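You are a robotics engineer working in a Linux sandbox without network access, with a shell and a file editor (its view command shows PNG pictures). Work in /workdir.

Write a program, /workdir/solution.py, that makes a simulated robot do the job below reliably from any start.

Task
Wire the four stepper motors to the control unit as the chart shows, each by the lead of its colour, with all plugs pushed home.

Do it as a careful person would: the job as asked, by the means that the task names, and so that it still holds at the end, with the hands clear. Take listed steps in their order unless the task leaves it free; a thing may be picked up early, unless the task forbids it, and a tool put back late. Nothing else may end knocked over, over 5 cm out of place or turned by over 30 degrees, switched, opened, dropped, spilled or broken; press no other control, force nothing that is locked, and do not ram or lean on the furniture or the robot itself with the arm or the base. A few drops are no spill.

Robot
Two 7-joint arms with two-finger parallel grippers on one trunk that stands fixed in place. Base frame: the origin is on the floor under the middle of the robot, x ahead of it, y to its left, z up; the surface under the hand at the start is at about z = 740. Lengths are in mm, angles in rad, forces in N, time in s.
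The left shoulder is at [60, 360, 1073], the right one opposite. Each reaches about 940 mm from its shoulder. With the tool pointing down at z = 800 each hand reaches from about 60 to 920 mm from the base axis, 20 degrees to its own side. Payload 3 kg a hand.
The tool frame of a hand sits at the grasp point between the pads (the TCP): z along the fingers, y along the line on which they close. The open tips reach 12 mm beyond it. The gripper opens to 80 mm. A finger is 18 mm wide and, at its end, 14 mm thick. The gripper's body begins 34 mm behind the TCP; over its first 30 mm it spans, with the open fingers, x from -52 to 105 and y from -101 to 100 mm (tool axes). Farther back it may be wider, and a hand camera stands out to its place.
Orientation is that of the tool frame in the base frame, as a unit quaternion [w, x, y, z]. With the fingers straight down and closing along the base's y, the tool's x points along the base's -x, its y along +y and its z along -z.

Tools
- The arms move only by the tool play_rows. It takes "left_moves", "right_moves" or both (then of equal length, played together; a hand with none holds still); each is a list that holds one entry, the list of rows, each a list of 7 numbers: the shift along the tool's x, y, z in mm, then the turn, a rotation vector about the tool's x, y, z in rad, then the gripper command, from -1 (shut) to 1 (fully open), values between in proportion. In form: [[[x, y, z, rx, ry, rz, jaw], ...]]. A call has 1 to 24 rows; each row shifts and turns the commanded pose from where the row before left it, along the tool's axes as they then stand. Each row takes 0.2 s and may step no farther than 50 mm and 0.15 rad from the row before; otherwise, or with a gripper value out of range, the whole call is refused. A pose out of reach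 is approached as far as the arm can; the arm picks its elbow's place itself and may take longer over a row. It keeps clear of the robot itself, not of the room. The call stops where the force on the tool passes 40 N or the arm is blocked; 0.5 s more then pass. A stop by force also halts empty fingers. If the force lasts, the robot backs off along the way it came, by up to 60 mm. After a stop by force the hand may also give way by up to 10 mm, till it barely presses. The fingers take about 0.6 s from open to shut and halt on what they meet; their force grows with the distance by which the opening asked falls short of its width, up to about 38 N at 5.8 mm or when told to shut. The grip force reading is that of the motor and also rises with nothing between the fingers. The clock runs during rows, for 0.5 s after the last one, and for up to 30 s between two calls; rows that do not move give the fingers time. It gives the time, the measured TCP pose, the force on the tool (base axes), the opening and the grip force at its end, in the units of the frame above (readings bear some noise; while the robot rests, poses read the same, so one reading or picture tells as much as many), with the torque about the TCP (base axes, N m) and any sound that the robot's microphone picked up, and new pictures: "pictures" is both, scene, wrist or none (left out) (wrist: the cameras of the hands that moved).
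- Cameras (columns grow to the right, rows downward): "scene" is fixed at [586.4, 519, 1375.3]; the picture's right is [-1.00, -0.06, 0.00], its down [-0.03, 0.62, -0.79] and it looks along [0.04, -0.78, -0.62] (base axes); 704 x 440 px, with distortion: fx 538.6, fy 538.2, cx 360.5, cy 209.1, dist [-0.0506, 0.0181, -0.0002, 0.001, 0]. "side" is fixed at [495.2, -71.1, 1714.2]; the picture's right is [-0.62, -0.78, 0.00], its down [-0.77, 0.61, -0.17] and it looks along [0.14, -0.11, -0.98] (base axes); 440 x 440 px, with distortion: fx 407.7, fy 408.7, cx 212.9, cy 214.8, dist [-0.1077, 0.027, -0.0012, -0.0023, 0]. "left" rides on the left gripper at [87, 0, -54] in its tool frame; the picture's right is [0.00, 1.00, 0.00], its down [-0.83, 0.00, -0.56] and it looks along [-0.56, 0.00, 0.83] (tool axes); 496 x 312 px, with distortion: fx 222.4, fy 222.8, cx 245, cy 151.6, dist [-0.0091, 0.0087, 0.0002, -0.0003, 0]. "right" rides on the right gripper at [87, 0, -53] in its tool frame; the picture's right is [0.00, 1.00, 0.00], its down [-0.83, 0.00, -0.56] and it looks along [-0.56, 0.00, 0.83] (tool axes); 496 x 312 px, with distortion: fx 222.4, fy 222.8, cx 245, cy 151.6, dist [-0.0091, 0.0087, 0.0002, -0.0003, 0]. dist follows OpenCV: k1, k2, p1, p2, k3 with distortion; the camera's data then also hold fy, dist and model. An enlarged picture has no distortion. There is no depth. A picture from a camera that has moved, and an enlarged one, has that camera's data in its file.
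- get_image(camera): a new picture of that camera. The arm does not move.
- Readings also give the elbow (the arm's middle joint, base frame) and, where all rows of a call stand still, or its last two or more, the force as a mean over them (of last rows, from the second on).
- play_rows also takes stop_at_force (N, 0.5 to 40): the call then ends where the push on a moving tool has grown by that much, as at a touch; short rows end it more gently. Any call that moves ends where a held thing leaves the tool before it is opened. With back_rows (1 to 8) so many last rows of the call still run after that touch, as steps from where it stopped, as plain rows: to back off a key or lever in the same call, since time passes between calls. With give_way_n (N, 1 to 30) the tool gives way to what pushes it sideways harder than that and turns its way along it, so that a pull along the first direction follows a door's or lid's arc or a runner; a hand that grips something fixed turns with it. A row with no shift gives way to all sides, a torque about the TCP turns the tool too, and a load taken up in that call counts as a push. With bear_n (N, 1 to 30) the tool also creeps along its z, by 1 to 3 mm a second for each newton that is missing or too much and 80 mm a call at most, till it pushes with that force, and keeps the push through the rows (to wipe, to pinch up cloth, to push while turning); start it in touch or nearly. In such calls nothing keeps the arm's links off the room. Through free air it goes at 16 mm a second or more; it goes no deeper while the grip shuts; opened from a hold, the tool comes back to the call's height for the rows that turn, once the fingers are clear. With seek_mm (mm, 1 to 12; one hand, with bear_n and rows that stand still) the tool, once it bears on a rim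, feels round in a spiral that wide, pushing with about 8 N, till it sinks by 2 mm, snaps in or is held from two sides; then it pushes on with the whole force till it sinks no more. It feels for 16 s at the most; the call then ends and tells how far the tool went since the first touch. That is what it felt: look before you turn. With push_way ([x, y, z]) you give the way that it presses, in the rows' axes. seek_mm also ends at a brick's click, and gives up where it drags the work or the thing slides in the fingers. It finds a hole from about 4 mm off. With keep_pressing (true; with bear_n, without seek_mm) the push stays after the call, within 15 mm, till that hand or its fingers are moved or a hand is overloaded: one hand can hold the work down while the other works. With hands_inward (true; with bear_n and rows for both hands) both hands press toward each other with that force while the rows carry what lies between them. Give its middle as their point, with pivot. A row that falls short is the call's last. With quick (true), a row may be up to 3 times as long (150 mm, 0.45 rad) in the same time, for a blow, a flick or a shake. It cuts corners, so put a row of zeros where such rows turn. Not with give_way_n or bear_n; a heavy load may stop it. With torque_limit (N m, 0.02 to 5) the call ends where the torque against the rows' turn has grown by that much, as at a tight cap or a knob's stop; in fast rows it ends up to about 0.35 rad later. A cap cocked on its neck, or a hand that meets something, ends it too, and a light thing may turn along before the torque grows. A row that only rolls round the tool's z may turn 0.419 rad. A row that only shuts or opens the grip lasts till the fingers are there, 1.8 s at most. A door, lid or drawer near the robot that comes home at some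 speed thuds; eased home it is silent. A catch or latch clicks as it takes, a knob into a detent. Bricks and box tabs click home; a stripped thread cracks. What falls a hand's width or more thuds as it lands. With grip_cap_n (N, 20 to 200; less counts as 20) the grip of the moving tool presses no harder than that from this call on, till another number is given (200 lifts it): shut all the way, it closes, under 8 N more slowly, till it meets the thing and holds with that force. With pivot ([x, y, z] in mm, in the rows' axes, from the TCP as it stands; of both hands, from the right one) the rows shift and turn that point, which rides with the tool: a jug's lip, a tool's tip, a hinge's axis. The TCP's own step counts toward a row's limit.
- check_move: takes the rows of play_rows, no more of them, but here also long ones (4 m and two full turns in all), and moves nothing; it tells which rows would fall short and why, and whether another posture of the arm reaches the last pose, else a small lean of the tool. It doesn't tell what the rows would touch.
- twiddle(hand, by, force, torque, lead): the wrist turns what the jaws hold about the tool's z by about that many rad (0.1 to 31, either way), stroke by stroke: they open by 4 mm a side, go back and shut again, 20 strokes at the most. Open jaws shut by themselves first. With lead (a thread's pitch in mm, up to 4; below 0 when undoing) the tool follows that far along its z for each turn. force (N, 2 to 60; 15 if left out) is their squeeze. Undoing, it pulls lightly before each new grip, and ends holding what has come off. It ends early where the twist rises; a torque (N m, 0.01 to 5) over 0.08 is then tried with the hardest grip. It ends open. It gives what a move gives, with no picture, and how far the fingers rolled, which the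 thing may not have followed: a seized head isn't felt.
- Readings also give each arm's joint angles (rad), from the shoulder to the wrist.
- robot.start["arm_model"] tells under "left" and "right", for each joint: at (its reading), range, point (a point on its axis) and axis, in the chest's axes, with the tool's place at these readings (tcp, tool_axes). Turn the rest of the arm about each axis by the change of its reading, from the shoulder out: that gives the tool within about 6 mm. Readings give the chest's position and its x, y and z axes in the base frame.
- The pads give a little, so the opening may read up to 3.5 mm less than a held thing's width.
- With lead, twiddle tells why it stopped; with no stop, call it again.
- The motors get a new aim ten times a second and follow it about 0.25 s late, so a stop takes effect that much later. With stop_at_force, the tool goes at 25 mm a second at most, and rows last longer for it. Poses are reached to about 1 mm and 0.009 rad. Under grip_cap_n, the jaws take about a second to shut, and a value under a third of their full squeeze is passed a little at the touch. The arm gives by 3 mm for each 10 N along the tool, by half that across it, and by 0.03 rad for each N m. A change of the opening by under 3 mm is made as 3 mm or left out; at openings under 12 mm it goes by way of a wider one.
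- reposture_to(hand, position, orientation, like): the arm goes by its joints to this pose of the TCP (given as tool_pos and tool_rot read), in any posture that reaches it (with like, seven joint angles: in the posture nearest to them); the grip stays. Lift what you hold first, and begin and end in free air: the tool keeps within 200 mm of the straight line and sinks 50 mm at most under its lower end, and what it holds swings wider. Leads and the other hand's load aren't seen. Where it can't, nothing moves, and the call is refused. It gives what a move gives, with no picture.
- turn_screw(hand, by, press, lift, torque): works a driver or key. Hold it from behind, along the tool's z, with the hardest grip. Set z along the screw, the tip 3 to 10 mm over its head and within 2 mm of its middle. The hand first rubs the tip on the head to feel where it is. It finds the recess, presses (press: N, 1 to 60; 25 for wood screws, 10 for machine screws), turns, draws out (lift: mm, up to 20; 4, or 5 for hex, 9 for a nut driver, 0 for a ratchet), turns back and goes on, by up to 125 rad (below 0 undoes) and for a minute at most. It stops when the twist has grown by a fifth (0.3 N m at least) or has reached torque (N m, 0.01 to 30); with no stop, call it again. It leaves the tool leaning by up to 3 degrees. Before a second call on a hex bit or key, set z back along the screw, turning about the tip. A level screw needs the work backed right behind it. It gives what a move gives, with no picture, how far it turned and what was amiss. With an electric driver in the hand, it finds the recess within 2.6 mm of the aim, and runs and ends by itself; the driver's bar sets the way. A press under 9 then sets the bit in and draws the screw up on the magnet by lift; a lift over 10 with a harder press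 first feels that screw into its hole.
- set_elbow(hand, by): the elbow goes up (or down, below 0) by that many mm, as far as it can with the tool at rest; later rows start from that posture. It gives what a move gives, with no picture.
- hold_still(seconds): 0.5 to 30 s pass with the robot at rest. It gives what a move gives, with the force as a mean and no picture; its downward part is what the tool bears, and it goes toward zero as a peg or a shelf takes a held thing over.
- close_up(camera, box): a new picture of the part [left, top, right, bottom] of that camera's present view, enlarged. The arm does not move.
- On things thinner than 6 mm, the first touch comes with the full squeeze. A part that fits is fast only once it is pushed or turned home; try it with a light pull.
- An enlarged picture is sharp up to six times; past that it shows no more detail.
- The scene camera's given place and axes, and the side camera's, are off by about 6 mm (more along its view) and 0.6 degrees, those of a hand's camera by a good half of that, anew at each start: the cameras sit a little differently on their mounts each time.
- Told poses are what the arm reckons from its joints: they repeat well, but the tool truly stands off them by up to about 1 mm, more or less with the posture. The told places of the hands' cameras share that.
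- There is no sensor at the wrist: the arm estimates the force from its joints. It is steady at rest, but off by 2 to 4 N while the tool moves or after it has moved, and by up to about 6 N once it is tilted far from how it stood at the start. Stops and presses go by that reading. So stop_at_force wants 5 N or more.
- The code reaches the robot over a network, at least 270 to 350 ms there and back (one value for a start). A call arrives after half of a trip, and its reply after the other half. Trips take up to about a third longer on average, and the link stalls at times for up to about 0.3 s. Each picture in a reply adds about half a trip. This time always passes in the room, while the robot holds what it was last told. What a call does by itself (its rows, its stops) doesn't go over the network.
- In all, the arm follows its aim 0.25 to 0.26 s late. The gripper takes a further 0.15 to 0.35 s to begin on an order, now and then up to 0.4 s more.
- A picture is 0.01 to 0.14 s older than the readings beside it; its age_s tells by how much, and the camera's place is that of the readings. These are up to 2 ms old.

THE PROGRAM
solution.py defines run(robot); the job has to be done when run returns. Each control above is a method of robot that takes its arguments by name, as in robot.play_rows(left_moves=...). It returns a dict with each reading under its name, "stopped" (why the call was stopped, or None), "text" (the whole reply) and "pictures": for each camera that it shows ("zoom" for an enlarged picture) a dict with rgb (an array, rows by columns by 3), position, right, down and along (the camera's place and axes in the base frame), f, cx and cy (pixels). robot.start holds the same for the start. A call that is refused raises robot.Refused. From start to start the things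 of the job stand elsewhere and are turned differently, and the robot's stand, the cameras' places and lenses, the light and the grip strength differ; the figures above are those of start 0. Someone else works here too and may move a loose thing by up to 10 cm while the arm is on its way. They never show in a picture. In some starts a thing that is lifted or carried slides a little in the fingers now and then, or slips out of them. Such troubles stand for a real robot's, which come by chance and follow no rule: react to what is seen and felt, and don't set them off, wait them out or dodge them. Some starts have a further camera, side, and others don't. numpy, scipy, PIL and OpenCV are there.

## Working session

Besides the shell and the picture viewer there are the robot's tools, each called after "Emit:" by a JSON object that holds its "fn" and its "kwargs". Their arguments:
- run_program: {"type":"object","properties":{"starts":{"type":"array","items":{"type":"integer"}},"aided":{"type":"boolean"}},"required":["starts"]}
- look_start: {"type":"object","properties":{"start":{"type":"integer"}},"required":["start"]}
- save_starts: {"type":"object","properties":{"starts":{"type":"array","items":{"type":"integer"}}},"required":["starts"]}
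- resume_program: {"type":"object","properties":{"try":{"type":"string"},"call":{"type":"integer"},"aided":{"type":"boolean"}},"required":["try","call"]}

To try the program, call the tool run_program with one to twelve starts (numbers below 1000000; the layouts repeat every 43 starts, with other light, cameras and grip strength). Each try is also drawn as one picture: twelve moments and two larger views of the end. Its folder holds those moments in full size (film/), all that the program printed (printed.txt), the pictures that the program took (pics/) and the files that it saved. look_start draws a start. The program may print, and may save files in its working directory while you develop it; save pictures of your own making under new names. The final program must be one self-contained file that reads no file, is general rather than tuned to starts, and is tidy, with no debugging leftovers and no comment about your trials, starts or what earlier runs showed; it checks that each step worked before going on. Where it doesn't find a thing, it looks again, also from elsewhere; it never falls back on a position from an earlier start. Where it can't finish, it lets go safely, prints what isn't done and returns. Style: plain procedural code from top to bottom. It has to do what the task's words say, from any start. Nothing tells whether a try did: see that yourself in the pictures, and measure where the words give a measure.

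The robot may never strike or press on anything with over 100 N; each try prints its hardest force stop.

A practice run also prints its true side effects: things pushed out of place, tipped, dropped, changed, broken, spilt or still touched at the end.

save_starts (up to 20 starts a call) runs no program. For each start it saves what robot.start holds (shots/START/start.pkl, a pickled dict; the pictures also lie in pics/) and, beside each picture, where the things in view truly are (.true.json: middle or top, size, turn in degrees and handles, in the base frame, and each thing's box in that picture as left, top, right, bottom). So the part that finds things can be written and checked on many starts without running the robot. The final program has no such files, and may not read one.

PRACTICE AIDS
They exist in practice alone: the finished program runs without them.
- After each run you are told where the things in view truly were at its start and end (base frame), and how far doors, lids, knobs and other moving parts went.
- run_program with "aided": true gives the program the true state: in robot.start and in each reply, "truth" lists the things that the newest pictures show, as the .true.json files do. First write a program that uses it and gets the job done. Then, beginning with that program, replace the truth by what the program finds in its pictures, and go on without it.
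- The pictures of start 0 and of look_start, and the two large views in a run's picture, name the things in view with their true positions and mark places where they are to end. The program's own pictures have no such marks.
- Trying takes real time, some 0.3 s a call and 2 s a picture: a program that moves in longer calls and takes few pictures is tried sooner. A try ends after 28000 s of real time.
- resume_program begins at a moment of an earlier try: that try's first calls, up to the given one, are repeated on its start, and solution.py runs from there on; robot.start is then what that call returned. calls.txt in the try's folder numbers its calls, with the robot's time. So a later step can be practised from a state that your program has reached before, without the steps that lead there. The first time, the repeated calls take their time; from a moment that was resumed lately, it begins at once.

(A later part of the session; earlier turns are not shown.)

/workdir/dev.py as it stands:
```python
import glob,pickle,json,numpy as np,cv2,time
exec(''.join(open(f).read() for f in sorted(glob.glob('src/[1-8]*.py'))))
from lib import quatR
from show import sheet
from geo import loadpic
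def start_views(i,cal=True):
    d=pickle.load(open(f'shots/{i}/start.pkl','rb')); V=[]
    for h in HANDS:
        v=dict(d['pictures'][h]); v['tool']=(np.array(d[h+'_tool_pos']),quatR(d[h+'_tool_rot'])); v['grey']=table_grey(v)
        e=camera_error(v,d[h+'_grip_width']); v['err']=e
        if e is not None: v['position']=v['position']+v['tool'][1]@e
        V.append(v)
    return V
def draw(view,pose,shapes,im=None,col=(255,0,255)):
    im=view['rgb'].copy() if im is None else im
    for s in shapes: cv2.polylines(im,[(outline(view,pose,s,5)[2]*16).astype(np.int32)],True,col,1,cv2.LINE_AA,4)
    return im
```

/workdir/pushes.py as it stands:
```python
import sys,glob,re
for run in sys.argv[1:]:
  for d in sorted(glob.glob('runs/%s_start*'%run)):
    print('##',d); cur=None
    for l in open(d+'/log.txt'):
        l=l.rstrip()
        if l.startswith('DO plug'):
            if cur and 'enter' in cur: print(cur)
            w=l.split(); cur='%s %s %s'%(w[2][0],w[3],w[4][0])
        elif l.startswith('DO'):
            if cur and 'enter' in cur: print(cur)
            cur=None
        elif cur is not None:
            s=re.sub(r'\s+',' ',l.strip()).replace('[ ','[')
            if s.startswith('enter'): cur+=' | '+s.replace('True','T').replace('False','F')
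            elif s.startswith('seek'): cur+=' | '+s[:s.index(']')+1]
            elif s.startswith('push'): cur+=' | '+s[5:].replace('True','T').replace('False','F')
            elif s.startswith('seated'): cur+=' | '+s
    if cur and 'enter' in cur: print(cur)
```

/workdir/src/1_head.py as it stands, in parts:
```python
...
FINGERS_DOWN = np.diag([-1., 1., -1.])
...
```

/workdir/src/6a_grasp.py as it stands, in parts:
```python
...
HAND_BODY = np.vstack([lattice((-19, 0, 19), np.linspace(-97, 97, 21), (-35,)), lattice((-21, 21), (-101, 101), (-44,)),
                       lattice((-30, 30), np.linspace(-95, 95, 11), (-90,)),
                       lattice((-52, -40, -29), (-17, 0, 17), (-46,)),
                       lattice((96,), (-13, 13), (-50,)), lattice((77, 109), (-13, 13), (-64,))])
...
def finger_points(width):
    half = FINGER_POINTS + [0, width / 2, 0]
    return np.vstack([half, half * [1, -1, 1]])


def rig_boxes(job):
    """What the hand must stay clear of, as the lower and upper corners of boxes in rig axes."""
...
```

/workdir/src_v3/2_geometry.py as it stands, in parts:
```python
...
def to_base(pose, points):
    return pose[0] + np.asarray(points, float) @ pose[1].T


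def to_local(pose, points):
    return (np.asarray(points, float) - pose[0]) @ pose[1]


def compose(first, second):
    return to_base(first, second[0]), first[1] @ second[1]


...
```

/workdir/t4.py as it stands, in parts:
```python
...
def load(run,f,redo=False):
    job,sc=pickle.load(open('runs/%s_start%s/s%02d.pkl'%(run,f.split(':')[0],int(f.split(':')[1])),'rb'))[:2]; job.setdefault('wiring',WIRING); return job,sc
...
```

Emit:
{"fn": "run_program", "kwargs": {"starts": [0,1,2,7,8,10,15,16,17,19,20,65]}}

```text
start 0: the program ran to its end; ended at 736 s after 388 calls; force stops 0; side effects: none; picture: runs/021_start0/film.png
truly, at the start (base frame, mm): red lead middle [635.0, 92.0, 742.0]; red plug middle [627.0, -25.0, 746.0], turned -173.0 degrees; red plug middle [672.0, -20.0, 746.0], turned -173.0 degrees; green lead middle [736.0, -291.0, 742.0]; green plug middle [694.0, -180.0, 746.0], turned 10.0 degrees; green plug middle [740.0, -173.0, 746.0], turned 9.0 degrees; blue lead middle [746.0, 46.0, 742.0]; blue plug middle [709.0, -65.0, 746.0], turned 173.0 degrees; blue plug middle [754.0, -71.0, 746.0], turned 173.0 degrees; yellow lead middle [662.0, -206.0, 742.0]; yellow plug middle [625.0, -96.0, 746.0], turned 13.0 degrees; yellow plug middle [670.0, -86.0, 746.0], turned 13.0 degrees; levelling nut middle [641.0, 198.0, 747.0], turned 0.0 degrees; levelling nut middle [641.0, 273.0, 747.0], turned 0.0 degrees; levelling nut middle [713.0, 210.0, 747.0], turned 0.0 degrees; levelling nut middle [713.0, 285.0, 747.0], turned 0.0 degrees
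truly, at the end (base frame, mm): red lead middle [659.0, -17.0, 759.0]; red plug middle [772.0, -64.0, 780.0], turned -90.0 degrees; red plug middle [772.0, 20.0, 780.0], turned -90.0 degrees; green lead middle [675.0, -228.0, 762.0]; green plug middle [772.0, -108.0, 780.0], turned -90.0 degrees; green plug middle [772.0, -350.0, 780.0], turned -90.0 degrees; blue lead middle [674.0, -31.0, 766.0]; blue plug middle [772.0, -152.0, 780.0], turned -90.0 degrees; blue plug middle [772.0, 90.0, 780.0], turned -90.0 degrees; yellow lead middle [659.0, -236.0, 759.0]; yellow plug middle [772.0, -196.0, 780.0], turned -90.0 degrees; yellow plug middle [772.0, -280.0, 780.0], turned -90.0 degrees; levelling nut middle [713.0, 210.0, 747.0], turned 0.0 degrees; levelling nut middle [641.0, 198.0, 747.0], turned 0.0 degrees; linear bearing middle [789.0, 215.0, 751.0], turned -90.0 degrees; linear bearing middle [831.0, 215.0, 751.0], turned -90.0 degrees
12 E X Y M2 M3 Z M1 M4

start 1: the program ran to its end; ended at 867 s after 441 calls; force stops 0; side effects: none; picture: runs/021_start1/film.png
truly, at the start (base frame, mm): red lead middle [627.0, 118.0, 742.0]; red plug middle [591.0, 6.0, 746.0], turned 174.0 degrees; red plug middle [637.0, 1.0, 746.0], turned 174.0 degrees; green lead middle [703.0, -231.0, 742.0]; green plug middle [703.0, -113.0, 746.0], turned -11.0 degrees; green plug middle [748.0, -122.0, 746.0], turned -11.0 degrees; blue lead middle [736.0, 114.0, 742.0]; blue plug middle [699.0, 2.0, 746.0], turned 173.0 degrees; blue plug middle [745.0, -4.0, 746.0], turned 173.0 degrees; yellow lead middle [616.0, -246.0, 742.0]; yellow plug middle [583.0, -133.0, 746.0], turned 5.0 degrees; yellow plug middle [629.0, -129.0, 746.0],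 turned 5.0 degrees; levelling nut middle [641.0, 298.0, 747.0], turned 0.0 degrees; levelling nut middle [641.0, 373.0, 747.0], turned 0.0 degrees; levelling nut middle [713.0, 310.0, 747.0], turned 0.0 degrees; levelling nut middle [713.0, 385.0, 747.0], turned 0.0 degrees
truly, at the end (base frame, mm): red lead middle [659.0, 84.0, 759.0]; red plug middle [772.0, 36.0, 780.0], turned -90.0 degrees; red plug middle [772.0, 120.0, 780.0], turned -90.0 degrees; green lead middle [673.0, -129.0, 765.0]; green plug middle [772.0, -8.0, 780.0], turned -89.0 degrees; green plug middle [772.0, -250.0, 780.0], turned -91.0 degrees; blue lead middle [675.0, 68.0, 761.0]; blue plug middle [772.0, -52.0, 780.0], turned -91.0 degrees; blue plug middle [772.0, 190.0, 780.0], turned -89.0 degrees; yellow lead middle [659.0, -144.0, 759.0]; yellow plug middle [772.0, -96.0, 780.0], turned -90.0 degrees; yellow plug middle [772.0, -180.0, 780.0], turned -89.0 degrees; levelling nut middle [713.0, 310.0, 747.0], turned 0.0 degrees; levelling nut middle [641.0, 298.0, 747.0], turned 0.0 degrees; linear bearing middle [789.0, 315.0, 751.0], turned -90.0 degrees; linear bearing middle [831.0, 315.0, 751.0], turned -90.0 degrees
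14 E X Z M3 M2 Y M4 M1

start 2: the program ran to its end; ended at 680 s after 360 calls; force stops 0; side effects: none; picture: runs/021_start2/film.png
truly, at the start (base frame, mm): red lead middle [574.0, 160.0, 742.0]; red plug middle [582.0, 43.0, 746.0], turned -165.0 degrees; red plug middle [627.0, 55.0, 746.0], turned -165.0 degrees; green lead middle [749.0, -269.0, 742.0]; green plug middle [705.0, -161.0, 746.0], turned 15.0 degrees; green plug middle [750.0, -149.0, 746.0], turned 15.0 degrees; blue lead middle [721.0, 60.0, 742.0]; blue plug middle [690.0, -53.0, 746.0], turned 176.0 degrees; blue plug middle [736.0, -57.0, 746.0], turned 176.0 degrees; yellow lead middle [649.0, -191.0, 742.0]; yellow plug middle [587.0, -90.0, 746.0], turned 21.0 degrees; yellow plug middle [630.0, -74.0, 746.0], turned 21.0 degrees; levelling nut middle [641.0, 298.0, 747.0], turned 0.0 degrees; levelling nut middle [641.0, 373.0, 747.0], turned 0.0 degrees; levelling nut middle [713.0, 310.0, 747.0], turned 0.0 degrees; levelling nut middle [713.0, 385.0, 747.0], turned 0.0 degrees
truly, at the end (base frame, mm): red lead middle [659.0, 83.0, 759.0]; red plug middle [772.0, 36.0, 780.0], turned -89.0 degrees; red plug middle [772.0, 120.0, 780.0], turned -90.0 degrees; green lead middle [674.0, -127.0, 765.0]; green plug middle [772.0, -9.0, 780.0], turned -88.0 degrees; green plug middle [772.0, -250.0, 780.0], turned -90.0 degrees; blue lead middle [673.0, 70.0, 764.0]; blue plug middle [772.0, -52.0, 780.0], turned -91.0 degrees; blue plug middle [772.0, 190.0, 780.0], turned -88.0 degrees; yellow lead middle [660.0, -148.0, 762.0]; yellow plug middle [772.0, -96.0, 780.0], turned -90.0 degrees; yellow plug middle [772.0, -180.0, 780.0], turned -90.0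 degrees; levelling nut middle [713.0, 310.0, 747.0], turned 0.0 degrees; levelling nut middle [641.0, 298.0, 747.0], turned 0.0 degrees; linear bearing middle [789.0, 315.0, 751.0], turned -90.0 degrees; linear bearing middle [831.0, 315.0, 751.0], turned -90.0 degrees
11 X E M2 M3 Z Y M4 M1

start 7: the program ran to its end; ended at 801 s after 414 calls; force stops 0; side effects: none; picture: runs/021_start7/film.png
truly, at the start (base frame, mm): red lead middle [672.0, 227.0, 742.0]; red plug middle [617.0, 123.0, 746.0], turned 163.0 degrees; red plug middle [661.0, 109.0, 746.0], turned 163.0 degrees; green lead middle [729.0, -221.0, 742.0]; green plug middle [688.0, -111.0, 746.0], turned 9.0 degrees; green plug middle [733.0, -103.0, 746.0], turned 9.0 degrees; blue lead middle [732.0, 95.0, 742.0]; blue plug middle [713.0, -21.0, 746.0], turned -178.0 degrees; blue plug middle [759.0, -20.0, 746.0], turned -178.0 degrees; yellow lead middle [653.0, -114.0, 742.0]; yellow plug middle [624.0, -3.0, 746.0], turned 10.0 degrees; yellow plug middle [670.0, 5.0, 746.0], turned 10.0 degrees; levelling nut middle [641.0, 298.0, 747.0], turned 0.0 degrees; levelling nut middle [713.0, 310.0, 747.0], turned 0.0 degrees; levelling nut middle [641.0, 373.0, 747.0], turned 0.0 degrees
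truly, at the end (base frame, mm): red lead middle [660.0, 88.0, 759.0]; red plug middle [772.0, 36.0, 780.0], turned -90.0 degrees; red plug middle [772.0, 120.0, 780.0], turned -90.0 degrees; green lead middle [674.0, -128.0, 764.0]; green plug middle [772.0, -8.0, 780.0], turned -88.0 degrees; green plug middle [772.0, -250.0, 780.0], turned -91.0 degrees; blue lead middle [674.0, 68.0, 764.0]; blue plug middle [772.0, -52.0, 780.0], turned -90.0 degrees; blue plug middle [772.0, 190.0, 780.0], turned -89.0 degrees; yellow lead middle [659.0, -133.0, 760.0]; yellow plug middle [772.0, -96.0, 780.0], turned -91.0 degrees; yellow plug middle [772.0, -180.0, 780.0], turned -90.0 degrees; levelling nut middle [641.0, 298.0, 747.0], turned 0.0 degrees; levelling nut middle [714.0, 312.0, 747.0], turned -2.0 degrees; linear bearing middle [789.0, 315.0, 751.0], turned -90.0 degrees; linear bearing middle [831.0, 315.0, 751.0], turned -90.0 degrees
14 E X M3 Z M2 Y M4 M1

start 8: the program ran to its end; ended at 650 s after 349 calls; force stops 0; side effects: none; picture: runs/021_start8/film.png
truly, at the start (base frame, mm): red lead middle [597.0, 194.0, 742.0]; red plug middle [608.0, 77.0, 746.0], turned -163.0 degrees; red plug middle [652.0, 90.0, 746.0], turned -163.0 degrees; green lead middle [700.0, -209.0, 742.0]; green plug middle [702.0, -91.0, 746.0], turned -12.0 degrees; green plug middle [747.0, -100.0, 746.0], turned -12.0 degrees; blue lead middle [720.0, 176.0, 742.0]; blue plug middle [698.0, 60.0, 746.0], turned -179.0 degrees; blue plug middle [744.0, 60.0, 746.0], turned -179.0 degrees; yellow lead middle [582.0, -234.0, 742.0]; yellow plug middle [614.0, -121.0, 746.0], turned -27.0 degrees; yellow plug middle [655.0, -141.0, 746.0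], turned -27.0 degrees; levelling nut middle [641.0, 298.0, 747.0], turned 0.0 degrees; levelling nut middle [713.0, 310.0, 747.0], turned 0.0 degrees; levelling nut middle [641.0, 373.0, 747.0], turned 0.0 degrees; linear bearing middle [789.0, 315.0, 751.0], turned -90.0 degrees
truly, at the end (base frame, mm): red lead middle [659.0, 84.0, 759.0]; red plug middle [772.0, 36.0, 780.0], turned -90.0 degrees; red plug middle [772.0, 120.0, 780.0], turned -90.0 degrees; green lead middle [675.0, -128.0, 761.0]; green plug middle [772.0, -8.0, 780.0], turned -90.0 degrees; green plug middle [772.0, -250.0, 780.0], turned -90.0 degrees; blue lead middle [674.0, 69.0, 765.0]; blue plug middle [772.0, -52.0, 780.0], turned -91.0 degrees; blue plug middle [772.0, 190.0, 780.0], turned -89.0 degrees; yellow lead middle [659.0, -144.0, 759.0]; yellow plug middle [772.0, -96.0, 780.0], turned -90.0 degrees; yellow plug middle [772.0, -180.0, 780.0], turned -90.0 degrees; levelling nut middle [641.0, 298.0, 747.0], turned 0.0 degrees; levelling nut middle [713.0, 310.0, 747.0], turned 0.0 degrees; linear bearing middle [789.0, 315.0, 751.0], turned -90.0 degrees; linear bearing middle [831.0, 315.0, 751.0], turned -90.0 degrees
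10 E X M2 Y M3 Z M1 M4

start 10: the program ran to its end; ended at 702 s after 367 calls; force stops 0; side effects: none; picture: runs/021_start10/film.png
truly, at the start (base frame, mm): red lead middle [599.0, 52.0, 742.0]; red plug middle [610.0, -65.0, 746.0], turned -163.0 degrees; red plug middle [654.0, -52.0, 746.0], turned -163.0 degrees; green lead middle [747.0, -281.0, 742.0]; green plug middle [710.0, -168.0, 746.0], turned 7.0 degrees; green plug middle [756.0, -163.0, 746.0], turned 7.0 degrees; blue lead middle [722.0, 57.0, 742.0]; blue plug middle [704.0, -59.0, 746.0], turned -178.0 degrees; blue plug middle [750.0, -57.0, 746.0], turned -178.0 degrees; yellow lead middle [643.0, -308.0, 742.0]; yellow plug middle [599.0, -199.0, 746.0], turned 11.0 degrees; yellow plug middle [645.0, -190.0, 746.0], turned 10.0 degrees; levelling nut middle [641.0, 248.0, 747.0], turned 0.0 degrees; levelling nut middle [713.0, 260.0, 747.0], turned 0.0 degrees; levelling nut middle [641.0, 323.0, 747.0], turned 0.0 degrees; levelling nut middle [713.0, 335.0, 747.0], turned 0.0 degrees
truly, at the end (base frame, mm): red lead middle [659.0, 36.0, 759.0]; red plug middle [772.0, -14.0, 780.0], turned -89.0 degrees; red plug middle [772.0, 71.0, 780.0], turned -93.0 degrees; green lead middle [673.0, -179.0, 765.0]; green plug middle [772.0, -58.0, 780.0], turned -89.0 degrees; green plug middle [772.0, -300.0, 780.0], turned -91.0 degrees; blue lead middle [674.0, 19.0, 761.0]; blue plug middle [772.0, -102.0, 780.0], turned -92.0 degrees; blue plug middle [772.0, 140.0, 780.0], turned -89.0 degrees; yellow lead middle [659.0, -194.0, 759.0]; yellow plug middle [772.0, -146.0, 780.0], turned -90.0 degrees; yellow plug middle [772.0, -230.0, 780.0], turned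 -90.0 degrees; levelling nut middle [713.0, 260.0, 747.0], turned 0.0 degrees; levelling nut middle [641.0, 248.0, 747.0], turned 0.0 degrees; linear bearing middle [789.0, 265.0, 751.0], turned -90.0 degrees; linear bearing middle [831.0, 265.0, 751.0], turned -90.0 degrees
11 E X M3 Z M2 Y M4 M1

start 15: the program ran to its end; ended at 846 s after 429 calls; force stops 0; side effects: none; picture: runs/021_start15/film.png
truly, at the start (base frame, mm): red lead middle [609.0, 191.0, 742.0]; red plug middle [587.0, 76.0, 746.0], turned -179.0 degrees; red plug middle [633.0, 76.0, 746.0], turned -179.0 degrees; green lead middle [744.0, -201.0, 742.0]; green plug middle [710.0, -87.0, 746.0], turned 7.0 degrees; green plug middle [756.0, -85.0, 746.0], turned 4.0 degrees; blue lead middle [740.0, 105.0, 742.0]; blue plug middle [708.0, -8.0, 746.0], turned 175.0 degrees; blue plug middle [753.0, -12.0, 746.0], turned 175.0 degrees; yellow lead middle [671.0, -191.0, 742.0]; yellow plug middle [612.0, -89.0, 746.0], turned 20.0 degrees; yellow plug middle [655.0, -73.0, 746.0], turned 19.0 degrees; levelling nut middle [641.0, 298.0, 747.0], turned 0.0 degrees; levelling nut middle [641.0, 373.0, 747.0], turned 0.0 degrees; levelling nut middle [713.0, 310.0, 747.0], turned 0.0 degrees; levelling nut middle [713.0, 385.0, 747.0], turned 0.0 degrees
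truly, at the end (base frame, mm): red lead middle [660.0, 85.0, 759.0]; red plug middle [772.0, 36.0, 780.0], turned -90.0 degrees; red plug middle [772.0, 120.0, 780.0], turned -90.0 degrees; green lead middle [674.0, -128.0, 765.0]; green plug middle [772.0, -8.0, 780.0], turned -89.0 degrees; green plug middle [772.0, -250.0, 780.0], turned -90.0 degrees; blue lead middle [675.0, 70.0, 761.0]; blue plug middle [772.0, -52.0, 780.0], turned -91.0 degrees; blue plug middle [772.0, 190.0, 780.0], turned -90.0 degrees; yellow lead middle [659.0, -143.0, 759.0]; yellow plug middle [772.0, -96.0, 780.0], turned -90.0 degrees; yellow plug middle [772.0, -180.0, 780.0], turned -90.0 degrees; levelling nut middle [713.0, 310.0, 747.0], turned 0.0 degrees; levelling nut middle [641.0, 298.0, 747.0], turned 0.0 degrees; linear bearing middle [789.0, 315.0, 751.0], turned -90.0 degrees; linear bearing middle [831.0, 315.0, 751.0], turned -90.0 degrees
13 X E M3 Z M2 Y M1 M4

start 16: the program ran to its end; ended at 628 s after 347 calls; force stops 0; side effects: none; picture: runs/021_start16/film.png
truly, at the start (base frame, mm): red lead middle [571.0, 170.0, 742.0]; red plug middle [604.0, 57.0, 746.0], turned -153.0 degrees; red plug middle [645.0, 78.0, 746.0], turned -153.0 degrees; green lead middle [721.0, -251.0, 742.0]; green plug middle [704.0, -134.0, 746.0], turned -2.0 degrees; green plug middle [750.0, -136.0, 746.0], turned -3.0 degrees; blue lead middle [682.0, 49.0, 742.0]; blue plug middle [645.0, -66.0, 746.0], turned -178.0 degrees; blue plug middle [691.0, -65.0, 746.0], turned -178.0 degrees; yellow lead middle [610.0, -320.0, 742.0]; yellow plug middle [611.0, -202.0, 746.0], turned -12.0 degrees; yellow plug middle [656.0, -211.0, 746.0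], turned -12.0 degrees; levelling nut middle [641.0, 248.0, 747.0], turned 0.0 degrees; levelling nut middle [713.0, 260.0, 747.0], turned 0.0 degrees; levelling nut middle [641.0, 323.0, 747.0], turned 0.0 degrees; linear bearing middle [789.0, 265.0, 751.0], turned -90.0 degrees
truly, at the end (base frame, mm): red lead middle [660.0, 36.0, 759.0]; red plug middle [772.0, -14.0, 780.0], turned -90.0 degrees; red plug middle [772.0, 70.0, 780.0], turned -90.0 degrees; green lead middle [675.0, -178.0, 762.0]; green plug middle [772.0, -58.0, 780.0], turned -90.0 degrees; green plug middle [772.0, -300.0, 780.0], turned -90.0 degrees; blue lead middle [676.0, 23.0, 761.0]; blue plug middle [772.0, -102.0, 780.0], turned -91.0 degrees; blue plug middle [772.0, 140.0, 780.0], turned -90.0 degrees; yellow lead middle [659.0, -194.0, 759.0]; yellow plug middle [772.0, -146.0, 780.0], turned -90.0 degrees; yellow plug middle [772.0, -230.0, 780.0], turned -90.0 degrees; levelling nut middle [713.0, 260.0, 747.0], turned 0.0 degrees; levelling nut middle [641.0, 248.0, 747.0], turned 0.0 degrees; linear bearing middle [789.0, 265.0, 751.0], turned -90.0 degrees; linear bearing middle [831.0, 265.0, 751.0], turned -90.0 degrees
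10 E X Z M3 M2 Y M1 M4

start 17: the program ran to its end; ended at 701 s after 356 calls; force stops 1, the hardest at 41 N; side effects: none; picture: runs/021_start17/film.png
truly, at the start (base frame, mm): red lead middle [589.0, 140.0, 742.0]; red plug middle [616.0, 25.0, 746.0], turned -156.0 degrees; red plug middle [658.0, 44.0, 746.0], turned -156.0 degrees; green lead middle [739.0, -296.0, 742.0]; green plug middle [706.0, -183.0, 746.0], turned 5.0 degrees; green plug middle [751.0, -178.0, 746.0], turned 5.0 degrees; blue lead middle [670.0, 93.0, 742.0]; blue plug middle [696.0, -25.0, 746.0], turned -146.0 degrees; blue plug middle [734.0, 0.0, 746.0], turned -146.0 degrees; yellow lead middle [667.0, -223.0, 742.0]; yellow plug middle [652.0, -109.0, 746.0], turned 2.0 degrees; yellow plug middle [698.0, -107.0, 746.0], turned 2.0 degrees; levelling nut middle [641.0, 248.0, 747.0], turned 0.0 degrees; levelling nut middle [641.0, 323.0, 747.0], turned 0.0 degrees; levelling nut middle [713.0, 260.0, 747.0], turned 0.0 degrees; levelling nut middle [713.0, 335.0, 747.0], turned 0.0 degrees
truly, at the end (base frame, mm): red lead middle [660.0, 36.0, 759.0]; red plug middle [772.0, -14.0, 780.0], turned -90.0 degrees; red plug middle [772.0, 70.0, 780.0], turned -91.0 degrees; green lead middle [673.0, -177.0, 766.0]; green plug middle [772.0, -58.0, 780.0], turned -90.0 degrees; green plug middle [772.0, -299.0, 780.0], turned -92.0 degrees; blue lead middle [676.0, 24.0, 761.0]; blue plug middle [772.0, -102.0, 780.0], turned -90.0 degrees; blue plug middle [772.0, 140.0, 780.0], turned -89.0 degrees; yellow lead middle [659.0, -185.0, 760.0]; yellow plug middle [772.0, -146.0, 780.0], turned -90.0 degrees; yellow plug middle [772.0, -230.0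, 780.0], turned -89.0 degrees; levelling nut middle [713.0, 260.0, 747.0], turned 0.0 degrees; levelling nut middle [641.0, 248.0, 747.0], turned 0.0 degrees; linear bearing middle [789.0, 265.0, 751.0], turned -90.0 degrees; linear bearing middle [831.0, 265.0, 751.0], turned -90.0 degrees
10 X E M3 Z M2 Y M1 M4

start 19: the program ran to its end; ended at 763 s after 406 calls; force stops 1, the hardest at 40 N; side effects: none; picture: runs/021_start19/film.png
truly, at the start (base frame, mm): red lead middle [615.0, 116.0, 742.0]; red plug middle [614.0, -1.0, 746.0], turned -169.0 degrees; red plug middle [659.0, 7.0, 746.0], turned -169.0 degrees; green lead middle [749.0, -256.0, 742.0]; green plug middle [697.0, -152.0, 746.0], turned 19.0 degrees; green plug middle [740.0, -137.0, 746.0], turned 19.0 degrees; blue lead middle [728.0, 178.0, 742.0]; blue plug middle [675.0, 73.0, 746.0], turned 165.0 degrees; blue plug middle [719.0, 61.0, 746.0], turned 165.0 degrees; yellow lead middle [546.0, -225.0, 741.0]; yellow plug middle [585.0, -114.0, 746.0], turned -31.0 degrees; yellow plug middle [624.0, -138.0, 746.0], turned -31.0 degrees; levelling nut middle [641.0, 298.0, 747.0], turned 0.0 degrees; levelling nut middle [641.0, 373.0, 747.0], turned 0.0 degrees; levelling nut middle [713.0, 310.0, 747.0], turned 0.0 degrees; levelling nut middle [713.0, 385.0, 747.0], turned 0.0 degrees
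truly, at the end (base frame, mm): red lead middle [659.0, 84.0, 759.0]; red plug middle [772.0, 36.0, 780.0], turned -89.0 degrees; red plug middle [772.0, 120.0, 780.0], turned -90.0 degrees; green lead middle [674.0, -128.0, 763.0]; green plug middle [772.0, -8.0, 780.0], turned -88.0 degrees; green plug middle [772.0, -250.0, 780.0], turned -90.0 degrees; blue lead middle [674.0, 69.0, 764.0]; blue plug middle [772.0, -52.0, 780.0], turned -91.0 degrees; blue plug middle [772.0, 190.0, 780.0], turned -90.0 degrees; yellow lead middle [659.0, -144.0, 760.0]; yellow plug middle [772.0, -96.0, 780.0], turned -90.0 degrees; yellow plug middle [772.0, -180.0, 780.0], turned -90.0 degrees; levelling nut middle [713.0, 310.0, 747.0], turned 0.0 degrees; levelling nut middle [641.0, 298.0, 747.0], turned 0.0 degrees; linear bearing middle [789.0, 315.0, 751.0], turned -90.0 degrees; linear bearing middle [831.0, 315.0, 751.0], turned -90.0 degrees
13 X E M3 Z M2 Y M1 M4

start 20: the program ran to its end; ended at 636 s after 342 calls; force stops 0; side effects: none; picture: runs/021_start20/film.png
truly, at the start (base frame, mm): red lead middle [603.0, 127.0, 742.0]; red plug middle [607.0, 9.0, 746.0], turned -166.0 degrees; red plug middle [652.0, 20.0, 746.0], turned -166.0 degrees; green lead middle [729.0, -176.0, 742.0]; green plug middle [705.0, -61.0, 746.0], turned 1.0 degrees; green plug middle [751.0, -60.0, 746.0], turned 1.0 degrees; blue lead middle [732.0, 127.0, 742.0]; blue plug middle [697.0, 15.0, 746.0], turned 174.0 degrees; blue plug middle [743.0, 10.0, 746.0], turned 174.0 degrees; yellow lead middle [628.0, -210.0, 742.0]; yellow plug middle [615.0, -93.0, 746.0], turned -5.0 degrees; yellow plug middle [661.0, -97.0, 746.0], turned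 -5.0 degrees; levelling nut middle [641.0, 298.0, 747.0], turned 0.0 degrees; levelling nut middle [713.0, 310.0, 747.0], turned 0.0 degrees; linear bearing middle [789.0, 315.0, 751.0], turned -90.0 degrees; levelling nut middle [641.0, 373.0, 747.0], turned 0.0 degrees
truly, at the end (base frame, mm): red lead middle [659.0, 83.0, 759.0]; red plug middle [772.0, 36.0, 780.0], turned -89.0 degrees; red plug middle [772.0, 120.0, 780.0], turned -90.0 degrees; green lead middle [674.0, -127.0, 763.0]; green plug middle [772.0, -8.0, 780.0], turned -89.0 degrees; green plug middle [772.0, -250.0, 780.0], turned -92.0 degrees; blue lead middle [674.0, 69.0, 764.0]; blue plug middle [772.0, -52.0, 780.0], turned -91.0 degrees; blue plug middle [772.0, 190.0, 780.0], turned -90.0 degrees; yellow lead middle [659.0, -142.0, 759.0]; yellow plug middle [772.0, -96.0, 780.0], turned -91.0 degrees; yellow plug middle [772.0, -180.0, 780.0], turned -90.0 degrees; levelling nut middle [713.0, 310.0, 747.0], turned 0.0 degrees; levelling nut middle [641.0, 298.0, 747.0], turned 0.0 degrees; linear bearing middle [789.0, 315.0, 751.0], turned -90.0 degrees; linear bearing middle [831.0, 315.0, 751.0], turned -90.0 degrees
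10 X E Y M3 Z M2 M4 M1

start 65: the program ran to its end; ended at 786 s after 408 calls; force stops 0; side effects: none; picture: runs/021_start65/film.png
truly, at the start (base frame, mm): red lead middle [619.0, 210.0, 747.0]; red plug middle [586.0, 95.0, 746.0], turned 172.0 degrees; red plug middle [629.0, 95.0, 746.0], turned 172.0 degrees; green lead middle [754.0, -255.0, 742.0]; green plug middle [699.0, -157.0, 746.0], turned 29.0 degrees; green plug middle [739.0, -135.0, 746.0], turned 29.0 degrees; blue lead middle [685.0, 119.0, 742.0]; blue plug middle [656.0, 9.0, 746.0], turned 178.0 degrees; blue plug middle [688.0, -1.0, 746.0], turned 173.0 degrees; yellow lead middle [638.0, -191.0, 742.0]; yellow plug middle [585.0, -85.0, 746.0], turned 15.0 degrees; yellow plug middle [630.0, -73.0, 746.0], turned 15.0 degrees; levelling nut middle [641.0, 298.0, 747.0], turned 0.0 degrees; levelling nut middle [641.0, 373.0, 747.0], turned 0.0 degrees; levelling nut middle [713.0, 310.0, 747.0], turned 0.0 degrees; levelling nut middle [713.0, 385.0, 747.0], turned 0.0 degrees
truly, at the end (base frame, mm): red lead middle [659.0, 81.0, 759.0]; red plug middle [772.0, 35.0, 780.0], turned -88.0 degrees; red plug middle [772.0, 121.0, 780.0], turned -93.0 degrees; green lead middle [675.0, -124.0, 764.0]; green plug middle [772.0, -8.0, 780.0], turned -89.0 degrees; green plug middle [772.0, -250.0, 780.0], turned -91.0 degrees; blue lead middle [757.0, 58.0, 784.0]; blue plug middle [772.0, -52.0, 780.0], turned 91.0 degrees; blue plug middle [772.0, 190.0, 780.0], turned -89.0 degrees; yellow lead middle [660.0, -148.0, 762.0]; yellow plug middle [772.0, -96.0, 780.0], turned -90.0 degrees; yellow plug middle [772.0, -180.0, 780.0], turned -89.0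 degrees; levelling nut middle [713.0, 310.0, 747.0], turned 0.0 degrees; levelling nut middle [641.0, 298.0, 747.0], turned 0.0 degrees; linear bearing middle [789.0, 315.0, 751.0], turned -90.0 degrees; linear bearing middle [831.0, 315.0, 751.0], turned -90.0 degrees
13 X E M2 Y Z M3 M1 M4
```

```bash
cd /workdir && cp -r src src_v4; for s in 17 19; do grep -B7 -A4 "STOP" runs/021_start$s/log.txt | cut -c1-250; echo; done; python3 pushes.py 021 | grep -E "##|seek| F \[|F F|T F" | cut -c1-250; grep -h -c "put down" runs/021_start*/log.txt | tr '\n' ' '; awk '/^== 0 /,/^== 1 /' runs/020_start22/log.txt | cut -c1-200
```

```text
  held [-13.1   0.   15.2] [ 0.3 23.7  0.3] 0.82 0.0
  enter [-12.2  -0.4  -0.2] False -10.7 [-0.1 -0.2  1.8]
  seek [-6.   0.1  1.1] .0]
chest axes: [[1.0, 0.0, 0.0001], [0.0, 1.0, 0.0], [-0.0001, 0.0, 1.0]]
stopped in row 2 (right hand): it sank and bears again, or is held from two sides; the commanded pose is now the measured one
  push 4.0 True False [-3.5  0.3  0.7] [-24.9  -2.5   5.8]
  push 7.0 True False [-3.4  0.3  0.6] [-34.4  -2.    8.2]
  STOP 388.4 stopped in row 3 (right hand): the force on the tool passed its limit at 41 N (the readings are from after the stop); the commanded pose is now the measured one [('right', [0.007, 0.792, 0.066, 1.778, -0.251, 0.248, 0.276], [766.1, -299.
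  push 10.0 False False [-3.2  0.4  0.4] [-4.5 -1.7  0.5]
  socket [-1.  -1.   0.4] 0.6
  held [-13.    0.   15.1] [ 0.3 23.4  0.2] 0.87 0.0
  enter [-12.8   0.1   0.3] False -10.4 [-0.9 -0.2  0. ]

   grip green Y (-48 -96 6|108 1 1) 12.0 inf inf
   drag green Y 25.8 (13, 239, 130, 35, 10.0, '(-65 -204 6|85 0 0)')
   grip green M2 (-92 -111 5|109 -1 -3) 16.0 11.6 27.6
   drag green M2 6.6 None
DO plug green M2 right 27.6 
  see ['0.93 1.00', '0.51 0.48'] (-92 -111 6|109 -0 -0)
  grasp 11.7 (-88 -126 15|109 -11 -4)
  STOP 309.4 stopped in row 7 (right hand): the force on the tool passed its limit at 40 N (the readings are from after the stop); the commanded pose is now the measured one [('right', [0.099, 0.81, 0.199, 1.742, 0.127, 0.552, -1.785], [696.9, -156.0
  down [0.  0.1 9.2] [ 2.1  1.9 -0.2] stopped in row 7 (right hand): the force on the tool passed 
  shut 22.7 0.0
== 6 t 324.9 X E M3 Z
   grip green Y (-48 -96 5|107 3 1) 12.0 inf inf

## runs/021_start0
## runs/021_start1
y E r | enter [-13. 0.3 0. ] T -7.5 [-1.3 -1.1 -1.6] | 4.0 T F [-0. 0. -0.6] [-14.2 -2.3 0.8] | 7.0 T T [1.6 0.3 -0.5] [-20.8 -2.9 2.9] | seated [1.2 0.3 -0.6] (2 -149 38|-0 1 -0) 1.0
b M3 l | enter [-12.4 -0.7 0.8] F -8.8 [-3.4 0.8 0.2] | seek [-5.1 0.3 0.2] | 4.0 T T [-0.3 -0. -0.2] [-19. 7.5 6.6] | seated [0.3 0.1 -0. ] (3 -21 38|-1 0 -0) 1.0
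## runs/021_start10
## runs/021_start15
b M3 l | enter [-12.3 -0. -0.1] F -9.4 [-0.5 0.6 0.7] | seek [-6. -0.4 0.1] | 4.0 T T [-0.8 -0.6 0.4] [-20.1 8.7 5.2] | seated [-0.6 -0.1 0.2] (0 -22 39|1 0 0) 1.0
g M2 r | enter [-12.4 -0. 0.4] T -7.7 [-6.1 -0.1 -1.3] | 4.0 T F [-2.8 0.8 0.4] [-32.8 -8.3 5.4] | 7.0 T F [2.2 0.7 0.2] [-27.8 -4.9 1.8] | 10.0 T F [4. 0.9 0.3] [-34.9 -6.1 4.1]
g Y r | enter [-12.2 0. 0.4] F -9.6 [-0.4 -1. -2.6] | seek [-4.5 0. -0.4] | 4.0 T T [0.3 0.5 -0.5] [-14. -1. 2.1] | seated [0.6 0.4 -0.7] (0 -220 40|-0 0 0) 1.0
## runs/021_start16
## runs/021_start17
g Y r | enter [-12.2 -0.4 -0.2] F -10.7 [-0.1 -0.2 1.8] | seek [-6. 0.1 1.1] | 4.0 T F [-3.5 0.3 0.7] [-24.9 -2.5 5.8] | 7.0 T F [-3.4 0.3 0.6] [-34.4 -2. 8.2] | 10.0 F F [-3.2 0.4 0.4] [-4.5 -1.7 0.5] | enter [-12.8 0.1 0.3] F -10.4 [-0.9 -0.2 0. ] 
## runs/021_start19
g M2 r | enter [-12.6 -0.5 0. ] F -9.3 [1.1 2. -0.2] | seek [-3.9 -0.2 0.7] | 4.0 T T [-0.7 0.1 0.4] [-19. -2.6 3.4] | seated [-0.6 -0. 0.4] (0 22 40|-0 3 -0) 1.0
r M1 l | enter [-13.4 -0.4 0.6] F -8.9 [-0.1 -0.8 -1.6] | seek [-3.9 -0.8 0.2] | 4.0 T T [0.1 -0.8 0.2] [-14.3 3.2 4.4] | seated [-0.5 -0.3 0.5] (1 66 41|1 1 1) 1.0
## runs/021_start2
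## runs/021_start20
y M4 r | enter [-12. -0.1 -0. ] F -9.1 [-1.5 0.8 -0.1] | seek [-3.9 0.4 0.2] | 4.0 T T [0.2 0.6 0.5] [-15.9 -1. 3.1] | seated [0. 0.5 -0.2] (2 -65 39|-1 1 -0) 1.0
## runs/021_start65
## runs/021_start7
y M4 r | enter [-12.7 -0.5 -0.4] F -8.8 [-0.7 1.9 -1.2] | seek [-5. 0.3 0.2] | 4.0 T T [-0.5 0.2 0.1] [-15.8 -3.1 3.4] | seated [0.3 0.4 0. ] (2 -66 39|-1 1 -0) 1.0
## runs/021_start8
y E r | enter [-12.4 0.3 -0.3] F -8.8 [-0.7 -0.2 -0.5] | seek [-3.2 -0.4 0.5] | 4.0 T T [0.8 0. 0.4] [-14.5 -0.8 4.7] | seated [0.8 -0. -0. ] (1 -150 38|0 0 0) 1.0
r X l | enter [-13. -0. -0.5] F -8.0 [-1. 0.5 2.3] | 4.0 T F [-0.5 -0.2 -0.2] [-14. 2. 5.4] | 7.0 T T [1.1 -0.3 -0.2] [-20.9 3.7 7.8] | seated [1.6 -0.2 -0.6] (4 149 38|0 -0 0) 1.0
1 3 0 1 0 0 0 0 0 0 0 0 == 0 t 638.7 X E M2 Y Z M3
   grip red M1 (-1 66 40|0 0 0) -20.0 0.0 -20.0
DO plug red M1 left -20.0 
  see ['1.00 0.00', '0.62 0.00'] (1 66 40|-4 3 -0)
  no grip
== 1 t 662.9 X E M2 Y Z M3
```

```bash
cd /workdir && python3 lg.py 021 65 | cut -c1-200; OMP_NUM_THREADS=1 python3 t4.py 021 65:0 65:1 65:2 65:3 65:4 65:5 65:6 65:7 65:8 65:9 65:10 65:11
```

```text
#### 65
0 plug red X left 15.4 | enter [-12. -0.3 -0.1] False -8.1 [-1.4 0.5 1.8] seated 0.9
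1 plug green Y right 21.3 | no grip
2 Er; 3 drag blue Z right 26.5 (4, 90, 25, -35, 10.0, '(-169 104 7|-171 0 0)')
4 M2r; 5 Yr; 6 drag blue Z left 24.9 (4, 270, 50, 0, 10.0, '(-159 27 7|-147 0 0)')
7 Zl; 8 drag blue M3 left 0.9 (2, 270, 50, 0, 10.0, '(-192 33 6|-141 0 0)')
9 M3r; 10 M1l; 11 drag yellow M4 right 91.4 (5, 119, 85, 0, 10.0, '(-170 18 6|73 0 0)')
12 M4r; 
```

View /workdir/tmp/a.png

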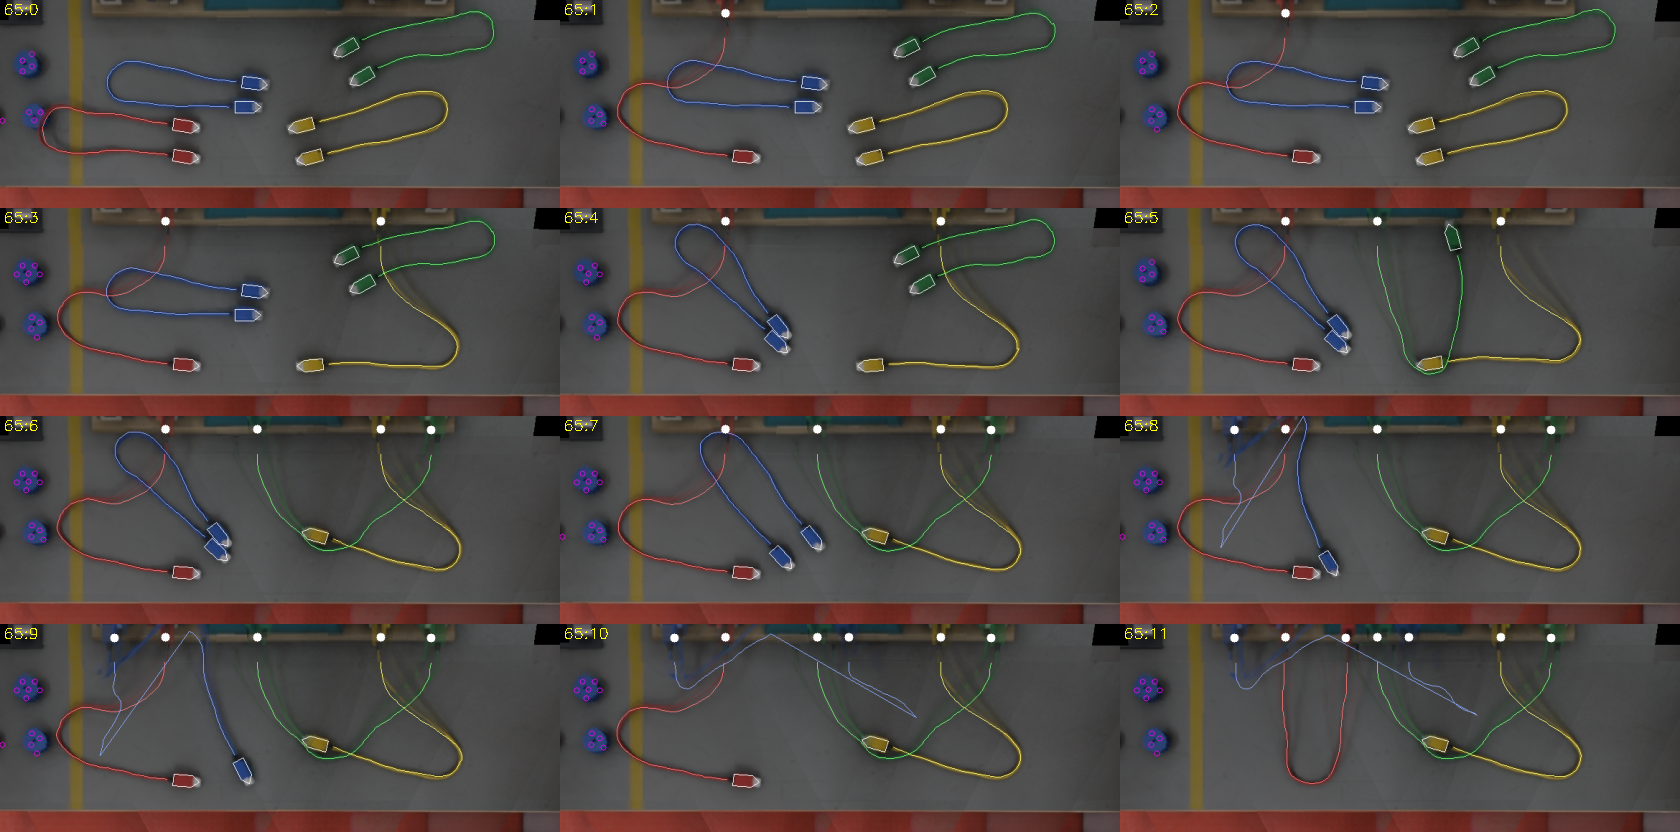

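```bash
cd /workdir && grep -A28 "DO plug green M2" runs/021_start15/log.txt | grep -v -E "^   (grip|drag)|chest|^stopped" | cut -c1-170 | head -40; echo; grep -A40 "DO plug green Y" runs/021_start17/log.txt | grep -v -E "^   (grip|drag)|chest|^stopped" | cut -c1-170 | head -30; grep -B7 "put down" runs/021_start{0,1}/log.txt | grep -v -E "   (grip|drag)" | cut -c17-170
```

```text
DO plug green M2 right 26.0 
  see ['1.00 1.00', '0.44 0.68'] (-76 -44 7|97 -0 -0)
  grasp 9.2 (-76 -59 19|98 -5 -12)
  down [-0.   0.5  0.3] [-0.3  0.3 -1.5] 
  shut 15.8 30.3
  held [-12.7   0.7  14. ] [10.9  5.7 -0. ] 0.83 1.0
  socket [ 0.1 -0.3  1.6] 1.0
  held [-13.    0.8  14.3] [10.1  5.5  0.3] 0.95 1.0
  enter [-12.4  -0.    0.4] True -7.7 [-6.1 -0.1 -1.3]
  push 4.0 True False [-2.8  0.8  0.4] [-32.8  -8.3   5.4]
  push 7.0 True False [2.2 0.7 0.2] [-27.8  -4.9   1.8]
  push 10.0 True False [4.  0.9 0.3] [-34.9  -6.1   4.1]
  socket [ 0.1 -0.2  1.4] 1.0
  held [-5.   0.9 17.1] [ 7.1 17.3 -0.2] 0.76 0.0
  put down 15.1
== 7 t 453.5 X E M3 Z
DO plug green M2 right 20.0 
  see ['1.00 0.96', '0.63 0.07'] (-106 25 13|20 -6 -12)
  grasp 3.4 (-122 21 20|24 -17 -13)
  down [-0.6  0.2  0. ] [-0.4  0.  -2.4] 
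  shut 15.3 29.7
  held [-14.    0.1  12.2] [ 0.4 11.2 -0.2] 0.81 0.88
  socket [ 0.2 -0.3  1.2] 1.0
  held [-13.9   0.1  12.2] [ 0.3 11.2 -0.3] 0.89 1.0
  enter [-12.2   0.1  -0.2] True -8.1 [-3.5  1.4 -2.2]
  push 4.0 True True [-0.   0.3 -0.2] [-16.8  -4.3   1.2]
  seated [ 0.6 -0.1 -0.4] (2 22 41|0 -0 -0) 1.0
== 8 t 510.5 X E M3 Z M2
DO drag green Y right 1.5 (5, 210, 50, -35, 10.0, '(-61 -102 6|7 0 0)')
  cable [ 0.1 -0.5  0. ] 0.95
  down [-0.4  0.3  0.9] [ 0.8 -0.1  1.9] 
  pinch 2.7
  dragged 2.7 [-0.7  0.1  3.1] None
== 9 t 552.9 X E M3 Z M2
DO plug green Y right 1.8 
  see ['1.00 1.00', '0.67 0.16'] (-66 -138 7|-46 3 -1)
  grasp 1.6 (-76 -127 15|-34 -8 -0)
  down [ 0.3 -0.2 -0.2] [ 0.5 -0.3 -1.2] 
  shut 15.4 30.3
  held [-12.2   0.3   9.6] [-0.6 11.4  0.9] 0.92 1.0

DO plug green Y right 3.1 
  see ['1.00 1.00', '0.50 0.65'] (-10 -83 4|-2 -0 0)
  grasp 3.7 (-27 -82 13|-2 -24 -0)
  down [-0.1 -0.4  0.3] [-0.5 -0.2 -1. ] 
  shut 15.2 42.1
  held [-13.2   0.   15.3] [ 0.5 23.8  0.3] 0.81 0.0
  socket [-0.1 -1.3 -2.7] 0.6
  held [-13.1   0.   15.2] [ 0.3 23.7  0.3] 0.82 0.0
  enter [-12.2  -0.4  -0.2] False -10.7 [-0.1 -0.2  1.8]
  seek [-6.   0.1  1.1] .0]
  push 4.0 True False [-3.5  0.3  0.7] [-24.9  -2.5   5.8]
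  push 7.0 True False [-3.4  0.3  0.6] [-34.4  -2.    8.2]
  STOP 388.4 stopped in row 3 (right hand): the force on the tool passed its limit at 41 N (the readings are from after the stop); the commanded pose is now the measured 
  push 10.0 False False [-3.2  0.4  0.4] [-4.5 -1.7  0.5]
  socket [-1.  -1.   0.4] 0.6
  held [-13.    0.   15.1] [ 0.3 23.4  0.2] 0.87 0.0
  enter [-12.8   0.1   0.3] False -10.4 [-0.9 -0.2  0. ]
  seek [-5.5  0.  -2. ] 0], [0.0, 1.0, 0.0], [0.0, 0.0, 1.0]]
stops so far: 1, the hardest at 41 N
  push 4.0 True True [-0.8 -0.1 -2.1] [-14.8  -0.1   2.5]
  seated [-0.7 -0.1 -2.4] (-1 -221 38|-1 2 -0) 1.0
== 6 t 425.8 X E M3 Z M2 Y
DO drag red M1 right 91.3 (6, 239, 50, -35, 10.0, '(-175 9 6|-77 0 0)')
  cable [ 0.9  0.3 -0. ] 0.91
  down [-0.  -0.5  1. ] [0.3 0.9 1.8] 
  pinch 2.4
  dragged 2.4 [-0.5  0.5  0.5] None
== 7 t 473.3 X E M3 Z M2 Y
DO plug red M1 left 91.2 
  see ['1.00 1.00', '0.58 0.18'] (-212 7 4|-95 -1 -0)
log.txt-DO plug green M2 right 23.6 
log.txt-  see ['1.00 1.00', '0.76 0.18'] (-91 -39 7|99 -0 0)
log.txt-  grasp 7.5 (-91 -53 18|99 -0 -12)
log.txt-  down [0.3 0.5 0.8] [ 0.7 -1.9 -0.7] 
log.txt-  shut 15.0 37.8
log.txt-  held [-14.    0.6  14.5] [  7.5 -11.9  -0.6] 0.64 1.0
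log.txt:  put down 14.7

log.txt-DO plug red X left 10.0 
log.txt-  see ['1.00 1.00', '0.51 0.45'] (-148 17 4|-97 -1 0)
log.txt-  grasp 0.2 (-147 32 12|-97 -12 -0)
log.txt-  down [-0.1 -0.2  0.6] [1.9 0.  0.4] 
log.txt-  shut 15.0 50.0
log.txt-  held [-10.3   0.1  12.5] [-0.3 -3.9 -0.3] 0.65 1.0
log.txt:  put down 14.6

log.txt-DO plug blue M3 left 18.0 
log.txt-  see ['1.00 1.00', '0.61 0.14'] (-128 15 4|-120 -1 0)
log.txt-  grasp 1.8 (-120 28 12|-120 -12 -0)
log.txt-  down [ 0.1 -0.6  0.2] [ 0.5  2.1 -1.5] 
log.txt-  shut 15.0 49.3
log.txt-  held [-11.   -0.3  10.1] [-0.3 11.4 -1.2] 0.88 0.89
log.txt:  put down 15.0

log.txt-  see ['1.00 1.00', '0.51 0.45'] (-184 22 4|-82 -1 -0)
log.txt-  grasp 0.1 (-186 37 12|-82 -12 -0)
log.txt-  down [ 0.3 -0.5 -0.1] [0.  0.5 2.3] 
log.txt-  shut 15.0 49.8
log.txt-  held [-11.1  -0.1   9.6] [-0.1 11.6 -0.7] 0.87 0.89
log.txt-  socket [ 0.8  1.1 -2.1] 1.0
log.txt-  held [-11.1  -0.1   9.6] [-0.1 11.5 -1.1] 0.91 1.0
log.txt:  put down 15.0
```

```bash
cd /workdir && cat > tc.py <<'E'
from t4 import *
for run,f,p,(yaw,pitch,roll) in (('021','19:5',(-88,-126,15),(109,-11,-4)),('019','31:7',(-142,-108,14),(124,-10,0))):
    job,sc=load(run,f)
    tool=compose(job['rig'],(np.array(p,float),Rotation.from_euler('ZYX',(yaw,pitch,roll),degrees=True).as_matrix()@FINGERS_DOWN))
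    P=np.vstack([HAND_BODY,finger_points(22)]); pts=to_local(job['rig'],to_base(tool,P))[:,None]; b=rig_boxes(job)
    d=np.maximum(b[:,0]-pts,pts-b[:,1]).max(axis=2); i,k=np.unravel_index(d.argmin(),d.shape); print(f,d.min().round(1),P[i],pts[i].round(),b[k].tolist(),job['rig'][0].round(1))
E
python3 tc.py; grep -n "" runs/021_start19/calls.txt | awk '$2>296 && $2<316' | cut -c1-60; OMP_NUM_THREADS=1 python3 t4.py 021 19:5 19:6; ls runs/021_start19/film
```

```text
19:5 1.5 [ -21. -101.  -44.] [[  1. -84.  69.]] [[0.0, -97.0, -50.0], [60.5, 97.0, 67.5]] [784.  -29.9 740.4]
31:7 28.8 [  0. -97. -35.] [[-58. -59.  48.]] [[-34.0, -30.0, -50.0], [0.0, -14.0, 46.5]] [784.2 -28.1 740.6]
161:161 296.5 s play_rows
162:162 301.1 s play_rows
163:163 302.4 s set_elbow
164:164 304.3 s play_rows
165:165 304.7 s close_up
166:166 307.3 s play_rows
167:167 309.4 s play_rows
168:168 310.6 s play_rows
169:169 312.7 s play_rows
170:170 314.9 s play_rows
00_0s.png
01_30s.png
02_66s.png
03_93s.png
04_117s.png
05_177s.png
06_225s.png
07_319s.png
08_400s.png
09_497s.png
10_693s.png
11_763s.png
```

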